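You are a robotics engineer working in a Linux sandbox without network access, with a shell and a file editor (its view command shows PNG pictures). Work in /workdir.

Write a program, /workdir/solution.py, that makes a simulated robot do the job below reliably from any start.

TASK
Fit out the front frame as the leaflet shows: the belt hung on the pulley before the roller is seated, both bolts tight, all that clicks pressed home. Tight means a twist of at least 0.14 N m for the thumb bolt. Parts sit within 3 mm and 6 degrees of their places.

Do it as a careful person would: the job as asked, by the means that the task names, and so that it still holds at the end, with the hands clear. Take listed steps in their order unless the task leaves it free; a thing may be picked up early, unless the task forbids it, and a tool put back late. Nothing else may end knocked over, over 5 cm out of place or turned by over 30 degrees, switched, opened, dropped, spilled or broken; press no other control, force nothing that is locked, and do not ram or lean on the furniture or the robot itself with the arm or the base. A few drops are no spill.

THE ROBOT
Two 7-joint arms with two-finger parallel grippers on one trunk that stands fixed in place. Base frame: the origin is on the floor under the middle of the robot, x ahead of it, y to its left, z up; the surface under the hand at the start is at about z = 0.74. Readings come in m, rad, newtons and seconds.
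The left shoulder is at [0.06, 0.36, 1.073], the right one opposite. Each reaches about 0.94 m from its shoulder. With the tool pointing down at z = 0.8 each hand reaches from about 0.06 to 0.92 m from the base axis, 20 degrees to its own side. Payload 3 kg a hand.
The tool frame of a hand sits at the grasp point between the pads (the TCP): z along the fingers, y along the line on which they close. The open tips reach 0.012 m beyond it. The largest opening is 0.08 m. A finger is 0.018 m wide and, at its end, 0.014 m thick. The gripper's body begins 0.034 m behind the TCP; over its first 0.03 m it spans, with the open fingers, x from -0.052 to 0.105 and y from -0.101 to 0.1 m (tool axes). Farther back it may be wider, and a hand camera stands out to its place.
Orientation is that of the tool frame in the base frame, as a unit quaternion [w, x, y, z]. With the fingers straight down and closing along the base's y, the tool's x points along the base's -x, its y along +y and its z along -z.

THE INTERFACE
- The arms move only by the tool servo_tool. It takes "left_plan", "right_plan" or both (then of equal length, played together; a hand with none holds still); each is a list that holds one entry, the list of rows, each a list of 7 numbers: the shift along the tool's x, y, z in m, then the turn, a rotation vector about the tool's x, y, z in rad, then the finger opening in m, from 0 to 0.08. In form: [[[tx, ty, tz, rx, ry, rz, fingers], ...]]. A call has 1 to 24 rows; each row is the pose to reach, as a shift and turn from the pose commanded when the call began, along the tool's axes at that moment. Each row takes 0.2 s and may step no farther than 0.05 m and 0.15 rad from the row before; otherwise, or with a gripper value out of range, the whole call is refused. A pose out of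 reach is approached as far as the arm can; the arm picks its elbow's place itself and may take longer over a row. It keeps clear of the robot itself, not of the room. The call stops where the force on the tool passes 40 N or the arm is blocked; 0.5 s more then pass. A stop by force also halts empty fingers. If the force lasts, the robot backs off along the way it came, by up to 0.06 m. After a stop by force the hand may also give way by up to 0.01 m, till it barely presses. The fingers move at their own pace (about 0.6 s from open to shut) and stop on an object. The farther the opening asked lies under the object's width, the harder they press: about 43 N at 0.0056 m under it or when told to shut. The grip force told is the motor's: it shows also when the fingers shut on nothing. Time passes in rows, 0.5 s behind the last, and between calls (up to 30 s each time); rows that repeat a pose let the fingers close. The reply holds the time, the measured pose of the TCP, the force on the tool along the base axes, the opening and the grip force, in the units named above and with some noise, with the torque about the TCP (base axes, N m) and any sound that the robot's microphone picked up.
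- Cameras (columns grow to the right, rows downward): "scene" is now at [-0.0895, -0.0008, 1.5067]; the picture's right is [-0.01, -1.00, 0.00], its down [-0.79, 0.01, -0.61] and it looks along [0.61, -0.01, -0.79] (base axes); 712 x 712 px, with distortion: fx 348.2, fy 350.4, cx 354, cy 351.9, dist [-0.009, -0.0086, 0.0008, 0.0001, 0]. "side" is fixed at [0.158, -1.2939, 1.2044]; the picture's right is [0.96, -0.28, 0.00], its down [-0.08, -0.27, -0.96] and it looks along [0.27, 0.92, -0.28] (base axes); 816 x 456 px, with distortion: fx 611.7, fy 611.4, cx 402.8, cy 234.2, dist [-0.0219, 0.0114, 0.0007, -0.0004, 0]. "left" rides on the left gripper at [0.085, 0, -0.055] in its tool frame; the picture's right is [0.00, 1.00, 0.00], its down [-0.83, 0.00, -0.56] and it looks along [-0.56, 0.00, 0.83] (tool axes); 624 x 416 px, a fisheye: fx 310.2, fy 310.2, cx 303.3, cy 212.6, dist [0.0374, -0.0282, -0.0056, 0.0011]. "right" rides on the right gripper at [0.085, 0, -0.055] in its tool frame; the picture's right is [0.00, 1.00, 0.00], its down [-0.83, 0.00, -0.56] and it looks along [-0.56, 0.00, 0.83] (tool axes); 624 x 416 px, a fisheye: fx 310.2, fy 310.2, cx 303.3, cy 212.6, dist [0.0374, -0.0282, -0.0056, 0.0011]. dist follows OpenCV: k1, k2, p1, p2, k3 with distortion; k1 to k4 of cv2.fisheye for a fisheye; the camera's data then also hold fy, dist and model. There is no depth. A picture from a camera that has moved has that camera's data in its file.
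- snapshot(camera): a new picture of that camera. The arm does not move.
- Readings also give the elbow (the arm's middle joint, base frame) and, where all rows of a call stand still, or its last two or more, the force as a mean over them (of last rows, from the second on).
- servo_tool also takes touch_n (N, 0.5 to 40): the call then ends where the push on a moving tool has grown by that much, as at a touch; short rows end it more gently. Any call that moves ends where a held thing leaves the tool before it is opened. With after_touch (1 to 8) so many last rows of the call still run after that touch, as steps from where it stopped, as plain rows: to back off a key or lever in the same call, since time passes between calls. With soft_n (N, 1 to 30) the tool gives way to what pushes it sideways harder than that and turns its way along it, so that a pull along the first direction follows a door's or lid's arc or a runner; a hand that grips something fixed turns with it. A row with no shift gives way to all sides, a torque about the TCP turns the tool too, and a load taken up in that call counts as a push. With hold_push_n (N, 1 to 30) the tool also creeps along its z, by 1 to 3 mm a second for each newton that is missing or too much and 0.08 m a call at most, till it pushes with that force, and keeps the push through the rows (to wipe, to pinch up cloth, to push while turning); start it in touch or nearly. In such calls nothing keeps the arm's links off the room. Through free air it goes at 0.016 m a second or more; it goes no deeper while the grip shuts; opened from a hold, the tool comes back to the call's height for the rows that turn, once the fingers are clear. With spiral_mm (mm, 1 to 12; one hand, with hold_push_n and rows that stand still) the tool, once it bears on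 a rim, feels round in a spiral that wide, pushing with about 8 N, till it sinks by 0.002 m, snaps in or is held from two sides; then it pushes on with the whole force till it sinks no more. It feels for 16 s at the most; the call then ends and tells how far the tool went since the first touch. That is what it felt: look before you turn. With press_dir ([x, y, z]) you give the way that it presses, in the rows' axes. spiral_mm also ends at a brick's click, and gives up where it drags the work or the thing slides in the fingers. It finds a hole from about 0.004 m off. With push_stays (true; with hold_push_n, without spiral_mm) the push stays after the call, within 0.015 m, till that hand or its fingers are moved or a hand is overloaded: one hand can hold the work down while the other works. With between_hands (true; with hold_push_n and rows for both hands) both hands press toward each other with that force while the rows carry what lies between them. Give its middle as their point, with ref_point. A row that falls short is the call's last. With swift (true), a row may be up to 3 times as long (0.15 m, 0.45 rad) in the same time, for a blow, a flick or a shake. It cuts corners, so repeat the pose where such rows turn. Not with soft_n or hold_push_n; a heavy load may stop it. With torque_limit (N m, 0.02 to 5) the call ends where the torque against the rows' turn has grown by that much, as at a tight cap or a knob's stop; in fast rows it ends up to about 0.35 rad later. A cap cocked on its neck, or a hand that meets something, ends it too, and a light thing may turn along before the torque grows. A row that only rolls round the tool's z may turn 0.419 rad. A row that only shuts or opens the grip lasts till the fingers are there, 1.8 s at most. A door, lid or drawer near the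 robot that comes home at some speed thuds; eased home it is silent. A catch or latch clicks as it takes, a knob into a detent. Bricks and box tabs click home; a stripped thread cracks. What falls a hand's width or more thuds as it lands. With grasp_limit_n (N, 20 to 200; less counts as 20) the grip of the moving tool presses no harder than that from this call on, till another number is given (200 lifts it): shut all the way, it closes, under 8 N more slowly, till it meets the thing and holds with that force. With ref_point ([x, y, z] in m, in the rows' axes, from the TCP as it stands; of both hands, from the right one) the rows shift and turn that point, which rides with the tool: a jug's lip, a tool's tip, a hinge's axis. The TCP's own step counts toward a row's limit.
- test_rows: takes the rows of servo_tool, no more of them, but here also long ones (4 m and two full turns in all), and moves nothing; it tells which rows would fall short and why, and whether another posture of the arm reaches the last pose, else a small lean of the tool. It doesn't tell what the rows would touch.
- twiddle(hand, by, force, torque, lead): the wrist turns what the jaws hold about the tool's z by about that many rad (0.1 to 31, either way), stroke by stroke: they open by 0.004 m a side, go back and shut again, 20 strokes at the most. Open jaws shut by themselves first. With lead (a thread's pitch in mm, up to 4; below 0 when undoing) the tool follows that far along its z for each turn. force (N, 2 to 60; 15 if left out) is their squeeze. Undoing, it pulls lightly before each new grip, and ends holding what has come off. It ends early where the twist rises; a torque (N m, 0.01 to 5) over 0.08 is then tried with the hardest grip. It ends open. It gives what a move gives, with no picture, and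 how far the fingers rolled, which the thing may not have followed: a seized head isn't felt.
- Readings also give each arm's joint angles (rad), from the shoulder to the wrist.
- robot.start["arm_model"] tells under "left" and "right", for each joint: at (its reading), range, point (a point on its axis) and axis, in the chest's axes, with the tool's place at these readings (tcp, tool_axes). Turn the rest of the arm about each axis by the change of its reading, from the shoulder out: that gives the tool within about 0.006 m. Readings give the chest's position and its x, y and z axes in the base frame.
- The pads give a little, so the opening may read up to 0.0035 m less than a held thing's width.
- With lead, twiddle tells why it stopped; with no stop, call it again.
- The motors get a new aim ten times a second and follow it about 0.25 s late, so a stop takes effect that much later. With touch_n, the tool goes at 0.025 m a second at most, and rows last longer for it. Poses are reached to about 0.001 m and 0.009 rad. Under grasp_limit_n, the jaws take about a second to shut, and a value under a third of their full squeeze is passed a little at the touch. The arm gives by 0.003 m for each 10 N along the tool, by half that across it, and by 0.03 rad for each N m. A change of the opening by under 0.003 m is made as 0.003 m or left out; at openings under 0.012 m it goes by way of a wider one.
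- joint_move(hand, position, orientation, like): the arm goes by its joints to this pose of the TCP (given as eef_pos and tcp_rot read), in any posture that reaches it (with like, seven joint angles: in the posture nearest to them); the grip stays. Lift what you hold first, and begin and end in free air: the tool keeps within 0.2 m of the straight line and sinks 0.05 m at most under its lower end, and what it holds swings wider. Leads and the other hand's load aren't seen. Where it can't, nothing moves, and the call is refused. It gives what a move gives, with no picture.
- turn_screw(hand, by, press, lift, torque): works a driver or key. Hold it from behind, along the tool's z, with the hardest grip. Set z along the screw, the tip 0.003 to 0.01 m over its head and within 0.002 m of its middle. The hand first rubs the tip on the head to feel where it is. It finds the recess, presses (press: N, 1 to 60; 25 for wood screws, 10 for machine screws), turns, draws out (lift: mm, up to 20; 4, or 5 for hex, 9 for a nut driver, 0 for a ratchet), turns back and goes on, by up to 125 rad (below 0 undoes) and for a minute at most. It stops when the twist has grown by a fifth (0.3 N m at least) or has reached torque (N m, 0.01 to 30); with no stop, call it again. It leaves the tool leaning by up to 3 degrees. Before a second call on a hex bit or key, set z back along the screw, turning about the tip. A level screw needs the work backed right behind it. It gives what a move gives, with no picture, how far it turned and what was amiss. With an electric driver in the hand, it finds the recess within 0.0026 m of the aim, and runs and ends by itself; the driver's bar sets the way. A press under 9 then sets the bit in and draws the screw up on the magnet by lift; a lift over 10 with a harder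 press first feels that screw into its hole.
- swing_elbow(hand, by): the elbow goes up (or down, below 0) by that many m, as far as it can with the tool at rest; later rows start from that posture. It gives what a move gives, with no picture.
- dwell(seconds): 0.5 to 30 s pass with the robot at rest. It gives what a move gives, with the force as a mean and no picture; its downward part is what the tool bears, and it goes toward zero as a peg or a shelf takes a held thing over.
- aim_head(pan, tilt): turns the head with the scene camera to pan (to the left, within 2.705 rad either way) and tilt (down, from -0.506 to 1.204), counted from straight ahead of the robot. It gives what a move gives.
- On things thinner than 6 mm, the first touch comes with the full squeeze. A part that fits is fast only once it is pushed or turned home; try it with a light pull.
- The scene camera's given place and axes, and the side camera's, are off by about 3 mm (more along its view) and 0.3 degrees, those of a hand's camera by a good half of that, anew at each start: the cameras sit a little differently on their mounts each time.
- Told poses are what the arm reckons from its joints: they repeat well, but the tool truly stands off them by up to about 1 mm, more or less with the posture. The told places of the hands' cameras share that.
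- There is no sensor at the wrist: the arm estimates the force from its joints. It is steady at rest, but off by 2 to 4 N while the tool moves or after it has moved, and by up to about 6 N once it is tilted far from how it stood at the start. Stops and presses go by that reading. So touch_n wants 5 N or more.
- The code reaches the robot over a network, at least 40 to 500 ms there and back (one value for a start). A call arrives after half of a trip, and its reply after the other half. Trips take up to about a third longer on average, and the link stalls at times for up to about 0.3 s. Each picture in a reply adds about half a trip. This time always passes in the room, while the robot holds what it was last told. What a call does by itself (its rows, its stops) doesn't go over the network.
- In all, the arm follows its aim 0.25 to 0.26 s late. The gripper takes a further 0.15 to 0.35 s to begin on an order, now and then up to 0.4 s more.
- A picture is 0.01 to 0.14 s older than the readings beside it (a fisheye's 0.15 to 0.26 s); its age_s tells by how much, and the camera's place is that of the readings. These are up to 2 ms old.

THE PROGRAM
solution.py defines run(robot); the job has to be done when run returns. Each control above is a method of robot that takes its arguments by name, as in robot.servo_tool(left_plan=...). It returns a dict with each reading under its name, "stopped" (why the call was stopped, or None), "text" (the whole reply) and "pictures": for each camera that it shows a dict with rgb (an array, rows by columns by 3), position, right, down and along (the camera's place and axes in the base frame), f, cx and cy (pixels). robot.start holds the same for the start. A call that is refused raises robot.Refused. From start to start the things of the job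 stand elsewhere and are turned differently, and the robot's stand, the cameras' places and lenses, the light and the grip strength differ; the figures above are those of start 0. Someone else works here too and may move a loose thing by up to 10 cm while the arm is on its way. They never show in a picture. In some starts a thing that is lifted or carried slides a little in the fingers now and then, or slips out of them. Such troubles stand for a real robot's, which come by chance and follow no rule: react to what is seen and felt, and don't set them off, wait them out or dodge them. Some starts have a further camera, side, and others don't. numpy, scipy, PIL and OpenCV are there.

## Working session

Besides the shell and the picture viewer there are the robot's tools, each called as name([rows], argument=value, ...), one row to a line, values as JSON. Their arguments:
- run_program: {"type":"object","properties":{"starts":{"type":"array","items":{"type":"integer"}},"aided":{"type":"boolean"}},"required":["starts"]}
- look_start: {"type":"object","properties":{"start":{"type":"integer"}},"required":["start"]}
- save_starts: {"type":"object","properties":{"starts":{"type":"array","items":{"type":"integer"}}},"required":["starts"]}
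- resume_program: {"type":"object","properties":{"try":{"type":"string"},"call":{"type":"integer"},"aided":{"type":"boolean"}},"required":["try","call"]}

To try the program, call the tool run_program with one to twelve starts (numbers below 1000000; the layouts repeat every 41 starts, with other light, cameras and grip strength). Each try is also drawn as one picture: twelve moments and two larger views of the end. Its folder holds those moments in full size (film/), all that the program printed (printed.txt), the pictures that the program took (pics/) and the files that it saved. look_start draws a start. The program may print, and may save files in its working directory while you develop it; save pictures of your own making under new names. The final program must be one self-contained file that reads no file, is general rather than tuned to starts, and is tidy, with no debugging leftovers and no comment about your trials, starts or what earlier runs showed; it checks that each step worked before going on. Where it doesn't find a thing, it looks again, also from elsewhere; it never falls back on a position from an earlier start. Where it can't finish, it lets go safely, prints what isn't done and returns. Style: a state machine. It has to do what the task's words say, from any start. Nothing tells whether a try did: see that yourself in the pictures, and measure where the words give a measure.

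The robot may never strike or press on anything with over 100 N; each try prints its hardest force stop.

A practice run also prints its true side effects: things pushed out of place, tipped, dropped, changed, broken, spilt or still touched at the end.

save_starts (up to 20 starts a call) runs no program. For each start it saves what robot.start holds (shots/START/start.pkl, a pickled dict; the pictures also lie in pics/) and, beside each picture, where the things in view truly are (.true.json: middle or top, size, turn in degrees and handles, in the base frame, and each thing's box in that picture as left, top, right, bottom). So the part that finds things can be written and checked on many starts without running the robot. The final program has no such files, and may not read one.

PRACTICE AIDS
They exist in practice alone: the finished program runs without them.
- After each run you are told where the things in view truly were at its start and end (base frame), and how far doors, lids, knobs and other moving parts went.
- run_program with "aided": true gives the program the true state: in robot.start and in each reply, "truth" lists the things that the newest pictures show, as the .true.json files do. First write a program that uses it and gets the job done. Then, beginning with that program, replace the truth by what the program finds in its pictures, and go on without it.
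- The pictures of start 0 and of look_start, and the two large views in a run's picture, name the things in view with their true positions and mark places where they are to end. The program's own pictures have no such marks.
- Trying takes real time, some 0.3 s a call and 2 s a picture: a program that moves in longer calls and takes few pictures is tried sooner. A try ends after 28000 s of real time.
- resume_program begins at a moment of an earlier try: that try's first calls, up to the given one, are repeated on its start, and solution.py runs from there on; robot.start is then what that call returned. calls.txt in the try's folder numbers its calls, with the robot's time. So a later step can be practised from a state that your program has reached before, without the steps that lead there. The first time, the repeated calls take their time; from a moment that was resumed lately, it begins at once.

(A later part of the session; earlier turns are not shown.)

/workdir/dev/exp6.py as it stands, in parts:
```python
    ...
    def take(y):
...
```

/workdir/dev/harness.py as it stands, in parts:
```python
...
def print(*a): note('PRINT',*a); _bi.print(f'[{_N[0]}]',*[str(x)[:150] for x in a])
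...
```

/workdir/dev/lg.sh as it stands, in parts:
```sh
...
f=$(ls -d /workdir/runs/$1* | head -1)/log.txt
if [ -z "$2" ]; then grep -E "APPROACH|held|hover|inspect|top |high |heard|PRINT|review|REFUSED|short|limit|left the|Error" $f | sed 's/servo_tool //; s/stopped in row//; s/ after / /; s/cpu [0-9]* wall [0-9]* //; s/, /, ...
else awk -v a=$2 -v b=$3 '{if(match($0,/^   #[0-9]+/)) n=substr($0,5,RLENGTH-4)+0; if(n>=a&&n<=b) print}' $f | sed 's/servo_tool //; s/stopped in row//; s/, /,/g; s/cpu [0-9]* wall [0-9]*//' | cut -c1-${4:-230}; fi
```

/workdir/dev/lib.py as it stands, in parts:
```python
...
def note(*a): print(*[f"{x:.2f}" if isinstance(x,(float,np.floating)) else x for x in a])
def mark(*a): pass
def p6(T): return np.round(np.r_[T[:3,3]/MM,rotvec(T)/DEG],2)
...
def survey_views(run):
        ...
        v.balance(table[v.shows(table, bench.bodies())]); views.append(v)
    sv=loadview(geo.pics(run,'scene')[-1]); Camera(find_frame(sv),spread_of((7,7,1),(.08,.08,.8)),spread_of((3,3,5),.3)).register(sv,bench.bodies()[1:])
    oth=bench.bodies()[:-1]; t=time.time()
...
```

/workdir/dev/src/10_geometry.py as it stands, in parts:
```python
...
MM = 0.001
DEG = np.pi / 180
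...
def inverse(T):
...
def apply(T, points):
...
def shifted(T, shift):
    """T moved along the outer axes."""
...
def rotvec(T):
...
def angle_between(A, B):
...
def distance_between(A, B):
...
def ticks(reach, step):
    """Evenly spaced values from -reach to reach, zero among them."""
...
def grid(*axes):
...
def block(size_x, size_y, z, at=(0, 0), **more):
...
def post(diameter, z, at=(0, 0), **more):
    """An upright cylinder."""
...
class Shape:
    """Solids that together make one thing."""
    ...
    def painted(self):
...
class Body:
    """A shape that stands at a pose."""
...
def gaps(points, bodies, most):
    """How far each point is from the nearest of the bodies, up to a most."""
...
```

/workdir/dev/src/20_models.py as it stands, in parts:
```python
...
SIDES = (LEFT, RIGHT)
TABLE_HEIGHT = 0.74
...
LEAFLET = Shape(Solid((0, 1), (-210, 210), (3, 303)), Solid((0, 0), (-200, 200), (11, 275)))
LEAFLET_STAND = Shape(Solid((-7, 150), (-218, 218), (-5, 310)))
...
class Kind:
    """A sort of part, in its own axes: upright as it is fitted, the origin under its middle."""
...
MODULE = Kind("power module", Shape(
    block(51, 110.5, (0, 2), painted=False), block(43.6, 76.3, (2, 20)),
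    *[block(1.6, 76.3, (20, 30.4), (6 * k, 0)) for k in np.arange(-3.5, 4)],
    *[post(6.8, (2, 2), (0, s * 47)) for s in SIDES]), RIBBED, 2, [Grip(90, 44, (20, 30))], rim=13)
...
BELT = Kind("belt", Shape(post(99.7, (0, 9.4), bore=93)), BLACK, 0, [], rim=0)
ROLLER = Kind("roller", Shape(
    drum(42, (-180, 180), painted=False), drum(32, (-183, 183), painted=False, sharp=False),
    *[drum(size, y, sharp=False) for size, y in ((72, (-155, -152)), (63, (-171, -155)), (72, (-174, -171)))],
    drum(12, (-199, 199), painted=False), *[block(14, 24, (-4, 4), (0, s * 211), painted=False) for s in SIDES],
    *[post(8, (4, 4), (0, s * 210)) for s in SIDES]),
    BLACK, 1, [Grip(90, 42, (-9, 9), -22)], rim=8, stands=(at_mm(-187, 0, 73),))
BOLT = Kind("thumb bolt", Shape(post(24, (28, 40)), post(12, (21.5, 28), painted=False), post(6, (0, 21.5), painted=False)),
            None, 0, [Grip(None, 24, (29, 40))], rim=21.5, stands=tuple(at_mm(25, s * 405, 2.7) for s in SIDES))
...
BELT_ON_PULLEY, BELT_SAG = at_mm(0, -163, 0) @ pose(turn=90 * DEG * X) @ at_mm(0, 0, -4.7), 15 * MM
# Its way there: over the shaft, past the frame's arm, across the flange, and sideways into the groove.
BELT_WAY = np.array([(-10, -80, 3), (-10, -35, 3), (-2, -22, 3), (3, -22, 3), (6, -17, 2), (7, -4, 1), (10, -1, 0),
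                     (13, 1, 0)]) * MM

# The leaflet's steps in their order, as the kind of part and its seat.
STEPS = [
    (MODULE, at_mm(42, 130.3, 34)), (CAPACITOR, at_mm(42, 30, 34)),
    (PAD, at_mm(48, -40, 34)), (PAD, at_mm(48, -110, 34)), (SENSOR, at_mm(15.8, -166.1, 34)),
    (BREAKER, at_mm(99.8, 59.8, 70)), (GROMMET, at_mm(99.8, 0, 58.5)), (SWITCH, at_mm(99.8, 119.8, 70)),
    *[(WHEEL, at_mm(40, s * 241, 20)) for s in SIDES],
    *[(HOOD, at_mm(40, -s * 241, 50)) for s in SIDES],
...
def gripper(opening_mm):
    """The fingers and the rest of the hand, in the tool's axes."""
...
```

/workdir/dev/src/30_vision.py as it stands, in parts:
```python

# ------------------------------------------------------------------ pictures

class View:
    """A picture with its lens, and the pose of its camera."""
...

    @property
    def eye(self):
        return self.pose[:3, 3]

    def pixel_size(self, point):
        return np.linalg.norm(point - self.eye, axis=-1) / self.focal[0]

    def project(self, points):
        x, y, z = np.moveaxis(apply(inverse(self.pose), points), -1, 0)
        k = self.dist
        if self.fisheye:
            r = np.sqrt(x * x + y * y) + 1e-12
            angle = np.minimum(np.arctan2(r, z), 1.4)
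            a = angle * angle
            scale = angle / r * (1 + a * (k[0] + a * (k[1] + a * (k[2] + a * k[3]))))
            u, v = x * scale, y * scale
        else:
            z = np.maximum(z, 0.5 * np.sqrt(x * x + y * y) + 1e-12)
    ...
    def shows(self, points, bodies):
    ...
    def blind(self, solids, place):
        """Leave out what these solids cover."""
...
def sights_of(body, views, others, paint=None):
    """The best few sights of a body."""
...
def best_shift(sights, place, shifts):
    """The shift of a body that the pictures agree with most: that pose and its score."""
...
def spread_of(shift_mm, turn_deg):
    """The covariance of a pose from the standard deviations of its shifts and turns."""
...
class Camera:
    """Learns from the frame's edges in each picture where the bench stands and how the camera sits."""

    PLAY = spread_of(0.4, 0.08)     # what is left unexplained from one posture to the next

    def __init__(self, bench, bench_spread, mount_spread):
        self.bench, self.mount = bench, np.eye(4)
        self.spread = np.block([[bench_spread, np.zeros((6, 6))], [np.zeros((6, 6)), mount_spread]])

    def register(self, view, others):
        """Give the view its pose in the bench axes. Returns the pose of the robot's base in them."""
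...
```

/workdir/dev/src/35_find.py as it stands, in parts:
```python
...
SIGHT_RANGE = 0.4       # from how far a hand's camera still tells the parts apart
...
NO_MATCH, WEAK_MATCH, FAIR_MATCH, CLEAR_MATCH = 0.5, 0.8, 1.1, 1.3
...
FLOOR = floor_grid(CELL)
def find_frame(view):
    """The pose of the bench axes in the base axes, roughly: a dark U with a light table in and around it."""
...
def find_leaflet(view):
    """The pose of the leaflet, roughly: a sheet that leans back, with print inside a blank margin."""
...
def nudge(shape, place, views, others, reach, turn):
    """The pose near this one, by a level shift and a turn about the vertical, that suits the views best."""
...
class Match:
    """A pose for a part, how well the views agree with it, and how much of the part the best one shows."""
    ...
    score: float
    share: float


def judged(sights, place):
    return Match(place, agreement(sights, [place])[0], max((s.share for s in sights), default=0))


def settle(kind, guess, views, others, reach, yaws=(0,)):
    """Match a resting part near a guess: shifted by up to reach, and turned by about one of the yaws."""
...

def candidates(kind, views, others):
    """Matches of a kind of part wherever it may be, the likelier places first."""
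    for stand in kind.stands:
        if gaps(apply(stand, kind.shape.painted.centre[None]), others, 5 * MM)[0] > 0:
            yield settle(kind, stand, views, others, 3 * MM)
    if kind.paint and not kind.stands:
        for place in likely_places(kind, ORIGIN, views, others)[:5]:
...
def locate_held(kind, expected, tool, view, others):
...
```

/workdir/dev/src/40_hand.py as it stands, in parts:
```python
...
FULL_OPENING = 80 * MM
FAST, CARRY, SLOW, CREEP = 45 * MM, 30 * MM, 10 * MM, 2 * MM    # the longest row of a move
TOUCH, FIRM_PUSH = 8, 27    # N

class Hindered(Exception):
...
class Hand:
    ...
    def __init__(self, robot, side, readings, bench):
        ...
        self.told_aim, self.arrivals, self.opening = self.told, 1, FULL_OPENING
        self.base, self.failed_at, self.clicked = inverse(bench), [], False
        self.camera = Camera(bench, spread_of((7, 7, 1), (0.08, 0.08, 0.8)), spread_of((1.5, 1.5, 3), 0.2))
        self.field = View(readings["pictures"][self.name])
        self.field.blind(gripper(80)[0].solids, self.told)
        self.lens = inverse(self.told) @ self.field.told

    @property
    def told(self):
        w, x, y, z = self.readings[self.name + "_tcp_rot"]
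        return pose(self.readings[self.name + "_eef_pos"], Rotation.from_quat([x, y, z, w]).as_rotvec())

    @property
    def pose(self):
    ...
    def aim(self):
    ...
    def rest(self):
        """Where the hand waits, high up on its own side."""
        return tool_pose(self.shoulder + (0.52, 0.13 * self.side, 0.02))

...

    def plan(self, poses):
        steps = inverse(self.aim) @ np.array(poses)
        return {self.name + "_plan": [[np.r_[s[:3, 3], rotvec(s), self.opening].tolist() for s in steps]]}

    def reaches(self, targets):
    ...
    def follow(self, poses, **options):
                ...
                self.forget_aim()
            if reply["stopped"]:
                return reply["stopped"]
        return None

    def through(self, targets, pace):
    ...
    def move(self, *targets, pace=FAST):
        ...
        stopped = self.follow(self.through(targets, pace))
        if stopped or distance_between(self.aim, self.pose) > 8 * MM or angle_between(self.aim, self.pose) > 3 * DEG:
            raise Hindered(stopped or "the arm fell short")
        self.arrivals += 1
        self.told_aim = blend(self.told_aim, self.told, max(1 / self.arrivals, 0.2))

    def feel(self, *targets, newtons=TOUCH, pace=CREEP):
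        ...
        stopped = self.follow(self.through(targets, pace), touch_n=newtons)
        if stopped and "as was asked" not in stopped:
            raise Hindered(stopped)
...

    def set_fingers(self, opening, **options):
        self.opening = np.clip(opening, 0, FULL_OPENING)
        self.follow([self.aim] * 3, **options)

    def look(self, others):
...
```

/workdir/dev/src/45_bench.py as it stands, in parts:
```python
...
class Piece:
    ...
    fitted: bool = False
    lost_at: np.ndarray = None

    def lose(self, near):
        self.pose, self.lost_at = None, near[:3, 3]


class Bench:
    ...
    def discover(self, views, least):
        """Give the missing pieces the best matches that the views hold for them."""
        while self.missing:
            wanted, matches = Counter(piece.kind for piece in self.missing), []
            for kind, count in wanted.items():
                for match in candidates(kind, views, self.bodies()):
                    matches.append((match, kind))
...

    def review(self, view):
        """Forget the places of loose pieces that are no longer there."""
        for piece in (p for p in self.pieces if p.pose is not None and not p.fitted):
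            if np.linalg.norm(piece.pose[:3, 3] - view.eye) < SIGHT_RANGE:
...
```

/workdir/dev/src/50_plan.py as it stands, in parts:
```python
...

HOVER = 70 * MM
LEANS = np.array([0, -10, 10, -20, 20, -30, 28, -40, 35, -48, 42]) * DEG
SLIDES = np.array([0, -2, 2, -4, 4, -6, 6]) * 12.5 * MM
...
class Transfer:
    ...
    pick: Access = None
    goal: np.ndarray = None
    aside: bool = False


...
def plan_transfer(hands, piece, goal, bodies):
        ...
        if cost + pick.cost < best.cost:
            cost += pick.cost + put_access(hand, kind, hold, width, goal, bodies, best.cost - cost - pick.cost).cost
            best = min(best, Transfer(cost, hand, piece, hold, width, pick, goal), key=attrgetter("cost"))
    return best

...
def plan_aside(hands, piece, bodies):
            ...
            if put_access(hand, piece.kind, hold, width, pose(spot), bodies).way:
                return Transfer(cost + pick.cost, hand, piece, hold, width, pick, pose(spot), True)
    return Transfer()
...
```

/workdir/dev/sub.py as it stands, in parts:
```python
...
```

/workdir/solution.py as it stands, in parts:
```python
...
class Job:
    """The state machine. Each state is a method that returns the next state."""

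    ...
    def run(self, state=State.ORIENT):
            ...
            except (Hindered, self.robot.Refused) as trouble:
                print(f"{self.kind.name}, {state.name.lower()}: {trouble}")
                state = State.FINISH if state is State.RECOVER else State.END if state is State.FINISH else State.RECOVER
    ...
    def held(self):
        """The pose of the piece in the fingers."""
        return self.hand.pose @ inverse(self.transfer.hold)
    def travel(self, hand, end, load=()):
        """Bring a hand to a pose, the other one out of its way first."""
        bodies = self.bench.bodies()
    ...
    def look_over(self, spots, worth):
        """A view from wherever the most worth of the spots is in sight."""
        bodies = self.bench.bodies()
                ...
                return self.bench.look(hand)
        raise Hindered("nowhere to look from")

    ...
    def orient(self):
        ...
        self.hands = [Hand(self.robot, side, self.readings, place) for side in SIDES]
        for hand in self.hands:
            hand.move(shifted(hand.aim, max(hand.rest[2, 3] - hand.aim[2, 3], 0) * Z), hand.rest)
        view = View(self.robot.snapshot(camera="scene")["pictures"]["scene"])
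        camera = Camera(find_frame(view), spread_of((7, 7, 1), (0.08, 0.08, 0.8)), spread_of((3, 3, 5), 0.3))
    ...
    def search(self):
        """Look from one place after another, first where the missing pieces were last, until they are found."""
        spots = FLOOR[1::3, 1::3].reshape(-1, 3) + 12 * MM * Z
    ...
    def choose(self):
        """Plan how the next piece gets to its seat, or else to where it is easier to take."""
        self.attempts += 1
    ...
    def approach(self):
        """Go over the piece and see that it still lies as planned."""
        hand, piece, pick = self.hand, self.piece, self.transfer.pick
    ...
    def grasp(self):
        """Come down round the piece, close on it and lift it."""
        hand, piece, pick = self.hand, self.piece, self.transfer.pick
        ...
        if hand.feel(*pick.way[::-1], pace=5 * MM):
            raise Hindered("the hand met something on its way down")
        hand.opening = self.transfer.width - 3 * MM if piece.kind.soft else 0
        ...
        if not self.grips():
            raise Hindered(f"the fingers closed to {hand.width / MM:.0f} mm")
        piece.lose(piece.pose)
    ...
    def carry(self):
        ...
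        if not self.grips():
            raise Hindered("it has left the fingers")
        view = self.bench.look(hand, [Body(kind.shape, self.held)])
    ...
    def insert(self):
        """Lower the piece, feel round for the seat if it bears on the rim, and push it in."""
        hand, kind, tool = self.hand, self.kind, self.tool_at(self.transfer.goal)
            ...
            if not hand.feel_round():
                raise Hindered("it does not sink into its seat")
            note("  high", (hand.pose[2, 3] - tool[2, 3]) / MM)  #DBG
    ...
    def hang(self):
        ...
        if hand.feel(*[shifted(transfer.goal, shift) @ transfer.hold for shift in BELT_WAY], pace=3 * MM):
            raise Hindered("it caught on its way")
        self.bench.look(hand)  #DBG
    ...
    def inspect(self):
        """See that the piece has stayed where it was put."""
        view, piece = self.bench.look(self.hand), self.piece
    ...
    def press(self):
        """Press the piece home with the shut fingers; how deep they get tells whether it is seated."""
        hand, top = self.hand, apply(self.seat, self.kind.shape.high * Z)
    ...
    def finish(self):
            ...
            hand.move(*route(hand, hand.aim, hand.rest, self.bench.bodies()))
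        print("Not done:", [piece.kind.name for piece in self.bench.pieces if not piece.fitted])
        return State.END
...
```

```bash
cd /workdir/dev
python - <<'E'
from sub import sub
sub('src/20_models.py',
("""BOLT = Kind(""","""ROLLER_END = Kind("roller's end", Shape(block(14, 24, (-4, 4), (0, -211)), post(8, (4, 4), (0, -210))), None, 1, [], rim=0)
BOLT = Kind("""))
sub('src/40_hand.py',
("""        return tool_pose(self.shoulder + (0.52, 0.13 * self.side, 0.02))""","""        return tool_pose(self.shoulder + (0.44, 0.28 * self.side, 0.02))"""),
("""            if reply["stopped"]:
                return reply["stopped"]
        return None
""","""            elif "out of reach" in reply["text"]:
                self.forget_aim()
                return "the arm fell short"
            if reply["stopped"]:
                return reply["stopped"]
        return None
"""),
("""        if stopped or distance_between(self.aim, self.pose) > 8 * MM or angle_between(self.aim, self.pose) > 3 * DEG:
            raise Hindered(stopped or "the arm fell short")
""","""        if stopped or distance_between(self.aim, self.pose) > 8 * MM or angle_between(self.aim, self.pose) > 3 * DEG:
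            self.forget_aim()
            raise Hindered(stopped or "the arm did not arrive")
"""),
("""if stopped and "as was asked" not in stopped:""","""if stopped and "the force on the tool" not in stopped:"""),
("""    def plan(self, poses):
        steps = inverse(self.aim) @ np.array(poses)
        return {self.name + "_plan": [[np.r_[s[:3, 3], rotvec(s), self.opening].tolist() for s in steps]]}
""","""    def plan(self, poses, openings=None):
        steps = zip(inverse(self.aim) @ np.array(poses), openings or itertools.repeat(self.opening))
        return {self.name + "_plan": [[np.r_[step[:3, 3], rotvec(step), opening].tolist() for step, opening in steps]]}
"""),
("""    def set_fingers(self, opening, **options):
        self.opening = np.clip(opening, 0, FULL_OPENING)
        self.follow([self.aim] * 3, **options)
""","""    def stroke(self, middle, sweep, torque):
        \"\"\"Roll back with open fingers, shut them, roll forward through a middle pose and open them again.
        Returns whether the torque stopped it.\"\"\"
        start, end = (middle @ pose(turn=angle * Z) for angle in (-sweep / 2, sweep / 2))
        if distance_between(self.aim, end) + angle_between(self.aim, end) > 1e-4:
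            self.set_fingers(self.opening)
            self.follow(self.through([end], SLOW))
        rolls = [self.aim @ pose(turn=-angle * Z) for angle in np.linspace(0, sweep, 5)]
        rows = self.plan([*rolls[1:], *rolls[::-1], rolls[0], rolls[0]], 4 * [self.opening] + 6 * [0] + [self.opening])
        stopped = self.call("servo_tool", **rows, torque_limit=torque)["stopped"]
        if stopped:
            self.forget_aim()
        return bool(stopped) and angle_between(self.pose, start) > 2 * DEG

    def set_fingers(self, opening):
        self.opening = np.clip(opening, 0, FULL_OPENING)
        self.follow([self.aim] * 3)
"""))
sub('src/45_bench.py',
("""    lost_at: np.ndarray = None

    def lose(self, near):
        self.pose, self.lost_at = None, near[:3, 3]
""","""    lost_at: np.ndarray = None
    sought: bool = False

    def lose(self, near):
        self.pose, self.lost_at, self.sought = None, near[:3, 3], False
"""),
("""        while self.missing:
            wanted, matches = Counter(piece.kind for piece in self.missing), []
            for kind, count in wanted.items():
""","""        for piece in self.missing:
            for stand in (stand for stand in piece.kind.stands if fits(piece.kind, stand, self.bodies())):
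                match = locate(piece.kind, stand, views, self.bodies(), 3 * MM)
                note("  stand", piece.kind.name, p6(match.pose), match.score, match.share)  #DBG
                if piece.pose is None and match.score > least - 0.35 and match.share > 0.25:
                    piece.pose = match.pose
        while self.missing:
            wanted, matches = Counter(piece.kind for piece in self.missing), []
            for kind, count in wanted.items():
"""))
sub('src/35_find.py',
("""    for stand in kind.stands:
        if gaps(apply(stand, kind.shape.painted.centre[None]), others, 5 * MM)[0] > 0:
            yield settle(kind, stand, views, others, 3 * MM)
""",""),
("""def candidates(""","""def locate(kind, guess, views, others, reach):
    \"\"\"Match a part close to a guess. The roller, which its cradle and its seat keep in line, is told by its end.\"\"\"
    if kind is not ROLLER:
        return settle(kind, guess, views, others, reach)
    match = settle(ROLLER_END, guess, views, [*others, Body(PULLEY, guess)], 2 * reach)
    shift = apply(match.pose - guess, ROLLER_END.shape.centre)
    return Match(shifted(guess, shift * Y), match.score, match.share)


def candidates("""))
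sub('src/35_find.py',("Body(PULLEY, guess)","Body(ROLLER.shape.painted, guess)"))
E
cat > src/60_job.py <<'E'


# ------------------------------------------------------------------ the job

ATTEMPTS, MOST_LOOKS = 10, 14
HEAD_AIMS = [(0, 0.9), (0, 0.7), (0.3, 0.8), (-0.3, 0.8)]
BOLT_TORQUE, BOLT_SWEEP, BOLT_STROKES = 0.25, 84 * DEG, (24, 44)    # N m; one stroke; the fewest and the most


class State(Enum):
    ORIENT = auto()
    SEARCH = auto()
    CHOOSE = auto()
    APPROACH = auto()
    GRASP = auto()
    CARRY = auto()
    SET_ASIDE = auto()
    INSERT = auto()
    HANG = auto()
    TIGHTEN = auto()
    RELEASE = auto()
    INSPECT = auto()
    PRESS = auto()
    ADVANCE = auto()
    RECOVER = auto()
    FINISH = auto()
    END = auto()


class Job:
    """The state machine. Each state is a method that returns the next state."""

    def __init__(self, robot):
        self.robot, self.readings = robot, dict(robot.start)
        self.bench, self.hands, self.transfer = Bench(), [], Transfer()
        self.steps, self.attempts, self.holding = list(STEPS), 0, False

    def run(self, state=State.ORIENT):
        while state is not State.END:
            mark(self, state)  #DBG
            try:
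                state = getattr(self, state.name.lower())()
            except (Hindered, self.robot.Refused) as trouble:
                print(f"{self.kind.name}, {state.name.lower()}: {trouble}")
                state = State.END if state is State.FINISH else State.RECOVER

    @property
    def kind(self):
        return self.steps[0][0]

    @property
    def seat(self):
        return hanging_belt(self.bench.first(ROLLER).pose) if self.kind is BELT else self.steps[0][1]

    @property
    def hand(self):
        return self.transfer.hand

    @property
    def piece(self):
        return self.transfer.piece

    @property
    def held(self):
        """The pose of the piece in the fingers."""
        return self.hand.pose @ inverse(self.transfer.hold)

    def clear_for(self, hand):
        for other in self.hands:
            if other is not hand and distance_between(other.aim, other.rest) > 30 * MM:
                other.move(*route(other, other.aim, other.rest, self.bench.bodies()))

    def travel(self, hand, end):
        """Bring a hand to a pose, the other one out of its way first."""
        self.clear_for(hand)
        load = [apply(inverse(self.transfer.hold), self.piece.kind.shape.skin)] if self.holding else []
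        hand.move(*route(hand, hand.aim, end, self.bench.bodies(), load), pace=CARRY if load else FAST)

    def look_over(self, spots, worth):
        """A view from wherever the most worth of the spots is in sight."""
        bodies = self.bench.bodies()
        for _, hand, tool in lookouts(self.hands, spots, worth, bodies):
            if room([tool], FULL_OPENING, bodies) > 10 * MM and hand.reaches(route(hand, hand.aim, tool, bodies)):
                hand.opening = FULL_OPENING
                self.travel(hand, tool)
                return self.bench.look(hand)
        raise Hindered("nowhere to look from")

    def look_at_piece(self, tool):
        """Match the piece in a view from a tool pose; the roller is looked at from over its end."""
        hand, piece = self.hand, self.piece
        hand.opening = FULL_OPENING
        self.travel(hand, piece.pose @ OVER_ROLLER_END if piece.kind is ROLLER else tool)
        view = self.bench.look(hand)
        match = locate(piece.kind, piece.pose, [view], self.bench.bodies(piece), 5 * MM)
        note("  seen", p6(inverse(piece.pose) @ match.pose), match.score, match.share)  #DBG
        self.bench.review(view, piece)
        return view, match

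    def look_at_load(self):
        """See that the piece is still in the fingers, and how it sits there."""
        if not self.grips():
            raise Hindered("it has left the fingers")
        if self.piece.kind is not ROLLER:
            view = self.bench.look(self.hand, [Body(self.piece.kind.shape, self.held)])
            match = locate_held(self.piece.kind, self.held, self.hand.pose, view, self.bench.bodies())
            self.transfer.hold = inverse(match.pose) @ self.hand.pose

    def grips(self):
        return abs(self.hand.width - self.transfer.width) < 5 * MM and self.hand.width > self.hand.opening + 0.6 * MM

    def tool_at(self, goal):
        """The tool pose at which the piece, held as it is, stands at a goal, with the least turn."""
        tools = [goal @ turn @ self.transfer.hold for turn in self.piece.kind.turns]
        return min(tools, key=lambda tool: angle_between(tool, self.hand.aim))

    # -------------------------------------------------------------- states

    def orient(self):
        """Find the frame with the head's camera, move the hands out of its sight, and find the leaflet."""
        view = View(self.readings["pictures"]["scene"])
        self.hands = [Hand(self.robot, side, self.readings, find_frame(view)) for side in SIDES]
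        for hand in self.hands:
            hand.move(shifted(hand.aim, max(hand.rest[2, 3] - hand.aim[2, 3], 0) * Z), hand.rest)
        for pan, tilt in HEAD_AIMS:
            view = View(self.robot.snapshot(camera="scene")["pictures"]["scene"])
            camera = Camera(find_frame(view), spread_of((3, 3, 5), 0.3))
            camera.register(view, [])
            note("  frame", p6(camera.bench), view.frame_score)  #DBG
            if view.frame_score > NO_MATCH:
                self.hands = [Hand(self.robot, side, self.readings, camera.bench) for side in SIDES]
                leaflet = nudge(LEAFLET, find_leaflet(view), [view], self.bench.bodies(), 42 * MM, 12 * DEG)
                self.bench.fixtures.append(Body(LEAFLET_STAND, leaflet))
                note("  leaflet", p6(leaflet))  #DBG
                return State.SEARCH
            self.robot.aim_head(pan=pan, tilt=tilt)
        return State.FINISH

    def search(self):
        """Look from one place after another, first where the missing pieces were last, until they are found."""
        spots = FLOOR[1::3, 1::3].reshape(-1, 3) + 12 * MM * Z
        worth, views = np.full(len(spots), 0.01), []
        for piece in self.bench.missing:
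            piece.sought = True
            if piece.lost_at is None:
                worth += np.where(spots[:, 0] < 0.24, 1, 0.2) * (spots[:, 2] < 20 * MM)
            else:
                worth += np.exp(-(np.linalg.norm((spots - piece.lost_at)[:, :2], axis=1) / 0.12) ** 2)
        at_first = worth.sum()
        while self.bench.missing and len(views) < MOST_LOOKS:
            views.append(self.look_over(spots, worth))
            self.bench.review(views[-1])
            worth[views[-1].shows(spots, self.bench.bodies())
                  & (np.linalg.norm(spots - views[-1].eye, axis=1) < SIGHT_RANGE)] *= 0.15
            note("  search", len(views), worth.sum() / at_first, [p.kind.name for p in self.bench.missing][:5])  #DBG
            if worth.sum() < 0.2 * at_first:
                self.bench.discover(views, FAIR_MATCH if len(views) < 0.7 * MOST_LOOKS else WEAK_MATCH)
        return State.CHOOSE

    def choose(self):
        """Plan how the next piece gets to its seat, or else to where it is easier to take."""
        self.attempts += 1
        if self.attempts > ATTEMPTS:
            return State.FINISH
        pieces = [p for p in self.bench.pieces if p.kind is self.kind and p.pose is not None and not p.fitted]
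        if not pieces or any(not p.sought or (p.kind, self.kind) == (ROLLER, BELT) for p in self.bench.missing):
            return State.SEARCH
        piece = min(pieces, key=lambda p: distance_between(p.pose, self.seat))
        bodies = self.bench.bodies(piece)
        if self.kind is BELT:
            self.transfer = plan_belt(self.hands, piece, self.bench.first(ROLLER).pose, bodies)
        else:
            self.transfer = plan_transfer(self.hands, piece, shifted(self.seat, self.kind.let_go * MM * Z), bodies)
        if not self.hand:
            self.transfer = plan_aside(self.hands, piece, bodies)
        return State.APPROACH if self.hand else State.FINISH

    def approach(self):
        """Go over the piece and see that it still lies as planned."""
        hand, piece, pick = self.hand, self.piece, self.transfer.pick
        self.clear_for(hand)
        if not hand.reaches([*route(hand, hand.aim, pick.way[-1], self.bench.bodies()), pick.way[0]]):
            raise Hindered("it is out of reach")
        _, match = self.look_at_piece(pick.way[-1])
        if match.absent:
            piece.lose(piece.pose)
        elif match.share > 0.3:
            change = match.pose @ inverse(piece.pose)
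            piece.pose, pick.way = match.pose, [change @ tool for tool in pick.way]
        return State.GRASP if all(p.sought for p in self.bench.missing) else State.SEARCH

    def grasp(self):
        """Come down round the piece, close on it and lift it."""
        hand, piece, pick = self.hand, self.piece, self.transfer.pick
        hand.opening = pick.opening
        if piece.kind is ROLLER:
            self.travel(hand, pick.way[-1])
        if hand.feel(*pick.way[::-1], pace=5 * MM):
            raise Hindered("the hand met something on its way down")
        hand.opening = self.transfer.width - 3 * MM if piece.kind.soft else 0
        hand.follow([self.tool_at(piece.pose)] * 4)
        if not self.grips():
            raise Hindered(f"the fingers closed to {hand.width / MM:.0f} mm")
        self.holding = True
        self.bench.lift(piece)
        way = [tool @ inverse(pick.way[0]) @ hand.aim for tool in pick.way[1:]]
        hand.move(*way[:-1], shifted(way[-1], (LIFT - HOVER) * Z), pace=SLOW)
        return State.CARRY

    def carry(self):
        """Bring the piece over its goal, or the belt beside the roller's end, and see how it sits in the fingers."""
        hand, kind, transfer = self.hand, self.piece.kind, self.transfer
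        if kind is BELT and not transfer.aside:
            self.travel(hand, shifted(transfer.goal, BELT_WAY[0]) @ transfer.hold)
        else:
            put = put_access(hand, kind, transfer.hold, transfer.width, transfer.goal, self.bench.bodies())
            tool = put.way[0] if put.way else transfer.put @ transfer.hold
            self.travel(hand, shifted(tool, (kind.rim - kind.let_go + 12) * MM * Z))
        self.look_at_load()
        return State.SET_ASIDE if transfer.aside else State.HANG if kind is BELT else State.INSERT

    def set_aside(self):
        self.hand.feel(shifted(self.tool_at(self.transfer.goal), -5 * MM * Z))
        return State.RELEASE

    def insert(self):
        """Lower the piece, feel round for the seat if it bears on the rim, and push it in."""
        hand, kind, tool = self.hand, self.kind, self.tool_at(self.transfer.goal)
        hand.clicked = False
        hand.move(shifted(tool, (kind.rim - kind.let_go + 6) * MM * Z), pace=SLOW)
        touched = hand.feel(shifted(tool, 0 if kind.let_go else -4 * MM * Z))
        note("  high", (hand.pose[2, 3] - tool[2, 3]) / MM)  #DBG
        if touched and hand.pose[2, 3] - tool[2, 3] > min(kind.rim - 3.5, 9.5) * MM:
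            if not hand.feel_round() or np.linalg.norm((hand.pose - tool)[:2, 3]) > 7 * MM:
                raise Hindered("it does not sink into its seat")
            note("  high", (hand.pose[2, 3] - tool[2, 3]) / MM)  #DBG
        if kind is BOLT:
            return State.TIGHTEN
        if not kind.let_go and kind is not ROLLER:
            hand.push_down(14 if kind is MODULE else FIRM_PUSH)
            note("  high", (hand.pose[2, 3] - tool[2, 3]) / MM)  #DBG
        return State.RELEASE

    def hang(self):
        """Thread the belt onto the pulley; where it catches, back out the same way."""
        hand, transfer = self.hand, self.transfer
        way = [shifted(transfer.goal, shift) @ transfer.hold for shift in BELT_WAY]
        if hand.feel(*way, pace=3 * MM):
            hand.move(*[tool for tool in way[::-1] if tool[1, 3] < hand.pose[1, 3]], way[0], pace=3 * MM)
            raise Hindered("it caught on its way")
        return State.RELEASE

    def tighten(self):
        """Turn the bolt in short strokes, which keep the fingers off the roller, until its twist stops them."""
        hand, stops = self.hand, 0
        head = apply(self.held if self.holding else self.seat, BOLT.shape.high * Z)
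        middle = min((tool_pose(np.r_[head[:2], self.seat[2, 3] + 40 * MM], side * 90 * DEG) for side in SIDES),
                     key=hand.strain)
        if self.holding:
            hand.move(shifted(middle, (hand.pose - middle)[2, 3] * Z) @ pose(turn=BOLT_SWEEP / 2 * Z), pace=SLOW)
        hand.set_fingers(self.transfer.width + 7 * MM)
        self.holding = False
        for count in range(BOLT_STROKES[1]):
            stops += hand.stroke(middle, BOLT_SWEEP, BOLT_TORQUE) and count >= BOLT_STROKES[0]
            if stops == 4:
                break
        note("  strokes", count + 1, "stops", stops)  #DBG
        return State.RELEASE

    def release(self):
        hand, piece = self.hand, self.piece
        hand.set_fingers(self.transfer.width + 6 * MM)
        self.holding = False
        self.bench.lay(piece, self.transfer.goal if self.transfer.aside else self.seat)
        if piece.kind is BELT:
            hand.move(hand.aim @ pose(-HOVER * Z), pace=SLOW / 2)
        else:
            hand.move(shifted(hand.aim, 50 * MM * Z), pace=SLOW)
        return State.INSPECT

    def inspect(self):
        """See that the piece has stayed where it was put."""
        piece, kind = self.piece, self.piece.kind
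        view, match = self.look_at_piece(self.hand.aim)
        if match.absent or self.transfer.aside:
            piece.lose(piece.pose)
            return State.SEARCH
        if kind is ROLLER and distance_between(match.pose, piece.pose) > 0.7 * MM:
            self.bench.lay(piece, match.pose)
            return State.CHOOSE
        if kind is BOLT:
            sights = sights_of(Body(kind.shape, piece.pose), [view], self.bench.bodies(piece))
            note("  bolt", p6(best_shift(sights, piece.pose, grid(0, 0, ticks(9 * MM, 0.25 * MM)))[0]))  #DBG
        return State.ADVANCE if kind in (BELT, ROLLER, BOLT) or self.hand.clicked else State.PRESS

    def press(self):
        """Press the piece home with the shut fingers; how deep they get tells whether it is seated."""
        hand, kind, top = self.hand, self.kind, apply(self.seat, self.kind.shape.high * Z)
        tool = press_access(hand, top, self.bench.bodies(self.piece)).way[0]
        hand.opening = 0
        self.travel(hand, shifted(tool, (kind.rim + 4) * MM * Z))
        hand.feel(shifted(tool, -5 * MM * Z))
        note("  top", (hand.pose[2, 3] - tool[2, 3]) / MM)  #DBG
        for newtons in FIRM_PUSH, HARD_PUSH:
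            hand.push_down(newtons)
            if hand.clicked or not kind.clicks:
                break
        proud = hand.pose[2, 3] - tool[2, 3]
        note("  top", proud / MM)  #DBG
        hand.move(shifted(hand.aim, 40 * MM * Z))
        if hand.clicked or (abs(proud) < 2.5 * MM and not kind.clicks):
            return State.ADVANCE
        self.piece.pose = shifted(self.seat, proud * Z)
        print(f"{kind.name}: not home")
        return State.CHOOSE

    def advance(self):
        self.piece.fitted = True
        if len(self.steps) == 1:
            return State.FINISH
        self.steps, self.attempts = self.steps[1:], 0
        return State.CHOOSE

    def recover(self):
        """Try again with what is still in the fingers, or else open them and look for it."""
        hand = self.hand
        self.attempts += 1
        if self.attempts > ATTEMPTS or not self.hands:
            return State.FINISH
        if self.holding and self.grips():
            hand.move(shifted(hand.aim, 20 * MM * Z), pace=SLOW)
            return State.CARRY
        if hand and not self.piece.fitted:
            if not self.holding:
                hand.failed_at.append(self.transfer.pick.way[0])
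            self.piece.lose(self.held if self.piece.pose is None else self.piece.pose)
            self.holding = False
            hand.set_fingers(max(hand.width, self.transfer.width + 6 * MM))
            hand.move(shifted(hand.aim, max(0.14 - hand.aim[2, 3], 0) * Z), pace=SLOW)
        return State.CHOOSE

    def finish(self):
        for hand in self.hands:
            hand.move(*route(hand, hand.aim, hand.rest, self.bench.bodies()))
        print("Not done:", [piece.kind.name for piece in self.bench.pieces if not piece.fitted])
        return State.END


def run(robot):
    Job(robot).run()
E
python - <<'E'
from sub import sub
sub('src/30_vision.py',("""    def __init__(self, bench, bench_spread, mount_spread):
        self.bench, self.mount = bench, np.eye(4)
        self.spread = np.block([[bench_spread, np.zeros((6, 6))], [np.zeros((6, 6)), mount_spread]])
""","""    BENCH_SPREAD = spread_of((7, 7, 1), (0.08, 0.08, 0.8))

    def __init__(self, bench, mount_spread):
        self.bench, self.mount = bench, np.eye(4)
        self.spread = np.block([[self.BENCH_SPREAD, np.zeros((6, 6))], [np.zeros((6, 6)), mount_spread]])
"""),("to the next\n\n","to the next\n"))
sub('src/40_hand.py',("Camera(bench, spread_of((7, 7, 1), (0.08, 0.08, 0.8)), ","Camera(bench, "),
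("""        self.field = View(readings["pictures"][self.name])
        self.field.blind(gripper(80)[0].solids, self.told)
        self.lens = inverse(self.told) @ self.field.told
""","""        self.field = View(readings["pictures"][self.name])
        self.field.blind(gripper(80)[0].solids, self.told)
        self.lens = inverse(self.told) @ self.field.told
        self.expect(bench)

    def expect(self, bench):
        \"\"\"Start from a rough pose of the bench, which the hand's own pictures then refine.\"\"\"
        self.base, self.camera = inverse(bench), Camera(bench, spread_of((1.5, 1.5, 3), 0.2))
"""),
("""        self.base, self.failed_at, self.clicked = inverse(bench), [], False
        self.camera = Camera(bench, spread_of((1.5, 1.5, 3), 0.2))
""","""        self.failed_at, self.clicked = [], False
"""),
("TOUCH, FIRM_PUSH = 8, 27 ","TOUCH, FIRM_PUSH, HARD_PUSH = 8, 27, 35 "))
sub('src/60_job.py',("""        view = View(self.readings["pictures"]["scene"])
        self.hands = [Hand(self.robot, side, self.readings, find_frame(view)) for side in SIDES]
""","""        self.hands = [Hand(self.robot, side, self.readings, pose(TABLE_HEIGHT * Z)) for side in SIDES]
"""),("""                self.hands = [Hand(self.robot, side, self.readings, camera.bench) for side in SIDES]
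""","""                for hand in self.hands:
                    hand.expect(camera.bench)
"""),("Find the frame with the head's camera, move the hands out of its sight, and find the leaflet.","Move the hands out of the head camera's sight, and find the frame and the leaflet with it."))
sub('src/35_find.py',("""    share: float

""","""    share: float

    @property
    def absent(self):
        return self.share > 0.3 and self.score < NO_MATCH + 0.1

"""))
sub('src/20_models.py',("""# The leaflet's steps""","""
def hanging_belt(roller):
    return shifted(roller @ BELT_ON_PULLEY, -BELT_SAG * Z)


# The leaflet's steps"""),("15 * MM\n# Its way","14 * MM\n# Its way"))
sub('src/45_bench.py',("""    @property
    def missing(self):
        return [piece for piece in self.pieces if piece.pose is None]
""","""    @property
    def missing(self):
        return [piece for piece in self.pieces if piece.pose is None and not piece.fitted]

    def first(self, kind):
        return next(piece for piece in self.pieces if piece.kind is kind)

    def lift(self, piece):
        piece.lose(piece.pose)
        if piece.kind is ROLLER and self.first(BELT).fitted:
            self.first(BELT).pose = None

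    def lay(self, piece, place):
        piece.pose = place
        if piece.kind is ROLLER and self.first(BELT).fitted:
            self.first(BELT).pose = hanging_belt(place)
"""),
("def review(self, view):","def review(self, view, but=None):"),
("if p.pose is not None and not p.fitted):","if p.pose is not None and not p.fitted and p is not but):"))
sub('src/50_plan.py',("HOVER = 70 * MM\n","HOVER, LIFT = 70 * MM, 25 * MM\nOVER_ROLLER_END = tool_pose((0, -170 * MM, HOVER), 90 * DEG)\n"),
("""    goal: np.ndarray = None
    aside""","""    goal: np.ndarray = None
    put: np.ndarray = None
    aside"""),
("""            cost += pick.cost + put_access(hand, kind, hold, width, goal, bodies, best.cost - cost - pick.cost).cost
            best = min(best, Transfer(cost, hand, piece, hold, width, pick, goal), key=attrgetter("cost"))
""","""            put = put_access(hand, kind, hold, width, goal, bodies, best.cost - cost - pick.cost)
            if cost + pick.cost + put.cost < best.cost:
                best = Transfer(cost + pick.cost + put.cost, hand, piece, hold, width, pick, goal, put.way[0] @ inverse(hold))
"""),("pick, pose(spot), True)","pick, pose(spot), pose(spot), True)"))
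sub('lg.sh',("held|hover|inspect|","held|seen|strokes|bolt \\[|"),("(high|top|hover|inspect)","(high|top|seen|strokes|bolt)"))
sub('lib.py',("Camera(find_frame(sv),spread_of((7,7,1),(.08,.08,.8)),","Camera(find_frame(sv),"))
E
python build.py
```

```text
1873 lines
```

run_program(starts=[1,2], aided=true)

```text
start 1: the program ran to its end; ended at 474 s after 193 calls; force stops 0; side effects: none; picture: runs/017_start1/film.png
truly, at the start (base frame, m): drive roller middle [0.313, -0.015, 0.813], turned -90.0 degrees; ribbed belt middle [0.319, -0.423, 0.744], turned -81.0 degrees; frame wheel middle [0.44, 0.39, 0.769], turned -90.0 degrees; motor pad middle [0.608, 0.353, 0.749], turned -114.0 degrees; frame wheel middle [0.44, -0.42, 0.769], turned -90.0 degrees; motor pad middle [0.642, -0.425, 0.749], turned -117.0 degrees; finned power module middle [0.31, 0.373, 0.755], turned -93.0 degrees; capacitor middle [0.373, 0.358, 0.758], turned -92.0 degrees; cord grommet middle [0.35, 0.251, 0.751], turned 34.0 degrees; wheel hood middle [0.452, 0.305, 0.754], turned -101.0 degrees; deck cushion middle [0.549, 0.284, 0.747], turned -88.0 degrees; corner bumper middle [0.599, 0.272, 0.75], turned -60.0 degrees; thumb bolt middle [0.525, 0.39, 0.763], turned -90.0 degrees; wheel hood middle [0.452, -0.349, 0.754], turned -103.0 degrees; deck cushion middle [0.433, -0.281, 0.747], turned -85.0 degrees; corner bumper middle [0.63, -0.318, 0.75], turned -76.0 degrees
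truly, at the end (base frame, m): drive roller middle [0.313, -0.015, 0.813], turned -90.0 degrees; ribbed belt middle [0.319, -0.423, 0.744], turned -81.0 degrees; frame wheel middle [0.44, 0.39, 0.769], turned -90.0 degrees; motor pad middle [0.608, 0.353, 0.749], turned -114.0 degrees; frame wheel middle [0.44, -0.42, 0.769], turned -90.0 degrees; motor pad middle [0.642, -0.425, 0.749], turned -117.0 degrees; finned power module middle [0.542, 0.116, 0.789], turned -90.0 degrees; capacitor middle [0.542, 0.047, 0.792], turned 150.0 degrees; cord grommet middle [0.35, 0.251, 0.751], turned 34.0 degrees; wheel hood middle [0.452, 0.305, 0.754], turned -101.0 degrees; deck cushion middle [0.549, 0.284, 0.747], turned -88.0 degrees; corner bumper middle [0.599, 0.272, 0.75], turned -60.0 degrees; thumb bolt middle [0.525, 0.39, 0.763], turned -90.0 degrees; wheel hood middle [0.452, -0.349, 0.754], turned -103.0 degrees; deck cushion middle [0.433, -0.281, 0.747], turned -85.0 degrees; corner bumper middle [0.63, -0.318, 0.75], turned -76.0 degrees
[73] capacitor, carry: stopped in row 23 (left hand): the held thing left the tool; the commanded pose is now the measured one
[193] Not done: ['capacitor', 'motor pad', 'motor pad', 'sensor', 'breaker', 'cord grommet', 'switch', 'wheel', 'wheel', 'hood', 'hood', 'belt', 'roller', 'thumb bolt
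calls 193 clock 474.3 wall 329 cpu 86

start 2: the program ran to its end; ended at 568 s after 203 calls; force stops 1, the hardest at 40 N; side effects: none; picture: runs/017_start2/film.png
truly, at the start (base frame, m): drive roller middle [0.313, -0.015, 0.813], turned -90.0 degrees; ribbed belt middle [0.331, -0.399, 0.744], turned -79.0 degrees; frame wheel middle [0.44, 0.39, 0.769], turned -90.0 degrees; motor pad middle [0.641, 0.342, 0.749], turned -62.0 degrees; frame wheel middle [0.44, -0.42, 0.769], turned -90.0 degrees; motor pad middle [0.577, -0.465, 0.749], turned -73.0 degrees; finned power module middle [0.298, 0.35, 0.755], turned -77.0 degrees; capacitor middle [0.376, 0.414, 0.758], turned -92.0 degrees; cord grommet middle [0.37, 0.287, 0.751], turned 5.0 degrees; wheel hood middle [0.469, 0.315, 0.754], turned -107.0 degrees; deck cushion middle [0.62, 0.276, 0.747], turned -92.0 degrees; corner bumper middle [0.676, 0.171, 0.75], turned -76.0 degrees; thumb bolt middle [0.525, 0.39, 0.763], turned -90.0 degrees; wheel hood middle [0.454, -0.306, 0.754], turned -58.0 degrees; deck cushion middle [0.569, -0.284, 0.747], turned -99.0 degrees; corner bumper middle [0.587, -0.359, 0.75], turned -66.0 degrees
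truly, at the end (base frame, m): drive roller middle [0.313, -0.015, 0.813], turned -90.0 degrees; ribbed belt middle [0.331, -0.399, 0.744], turned -79.0 degrees; frame wheel middle [0.44, 0.39, 0.769], turned -90.0 degrees; motor pad middle [0.548, -0.055, 0.783], turned -138.0 degrees; frame wheel middle [0.44, -0.42, 0.769], turned -90.0 degrees; motor pad middle [0.548, -0.125, 0.783], turned -42.0 degrees; finned power module middle [0.542, 0.116, 0.789], turned -90.0 degrees; capacitor middle [0.542, 0.015, 0.792], turned -135.0 degrees; cord grommet middle [0.6, -0.015, 0.809], turned -90.0 degrees; wheel hood middle [0.469, 0.315, 0.754], turned -107.0 degrees; deck cushion middle [0.62, 0.276, 0.747], turned -92.0 degrees; corner bumper middle [0.676, 0.171, 0.75], turned -76.0 degrees; thumb bolt middle [0.525, 0.39, 0.763], turned -90.0 degrees; wheel hood middle [0.454, -0.306, 0.754], turned -58.0 degrees; deck cushion middle [0.569, -0.284, 0.747], turned -99.0 degrees; corner bumper middle [0.587, -0.359, 0.75], turned -66.0 degrees
[73] motor pad, grasp: the fingers closed to 20 mm
[102] motor pad: not home
[203] Not done: ['switch', 'wheel', 'wheel', 'hood', 'hood', 'belt', 'roller', 'thumb bolt', 'thumb bolt', 'bumper', 'cushion', 'bumper', 'cushion']
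calls 203 clock 568.2 wall 370 cpu 55
```

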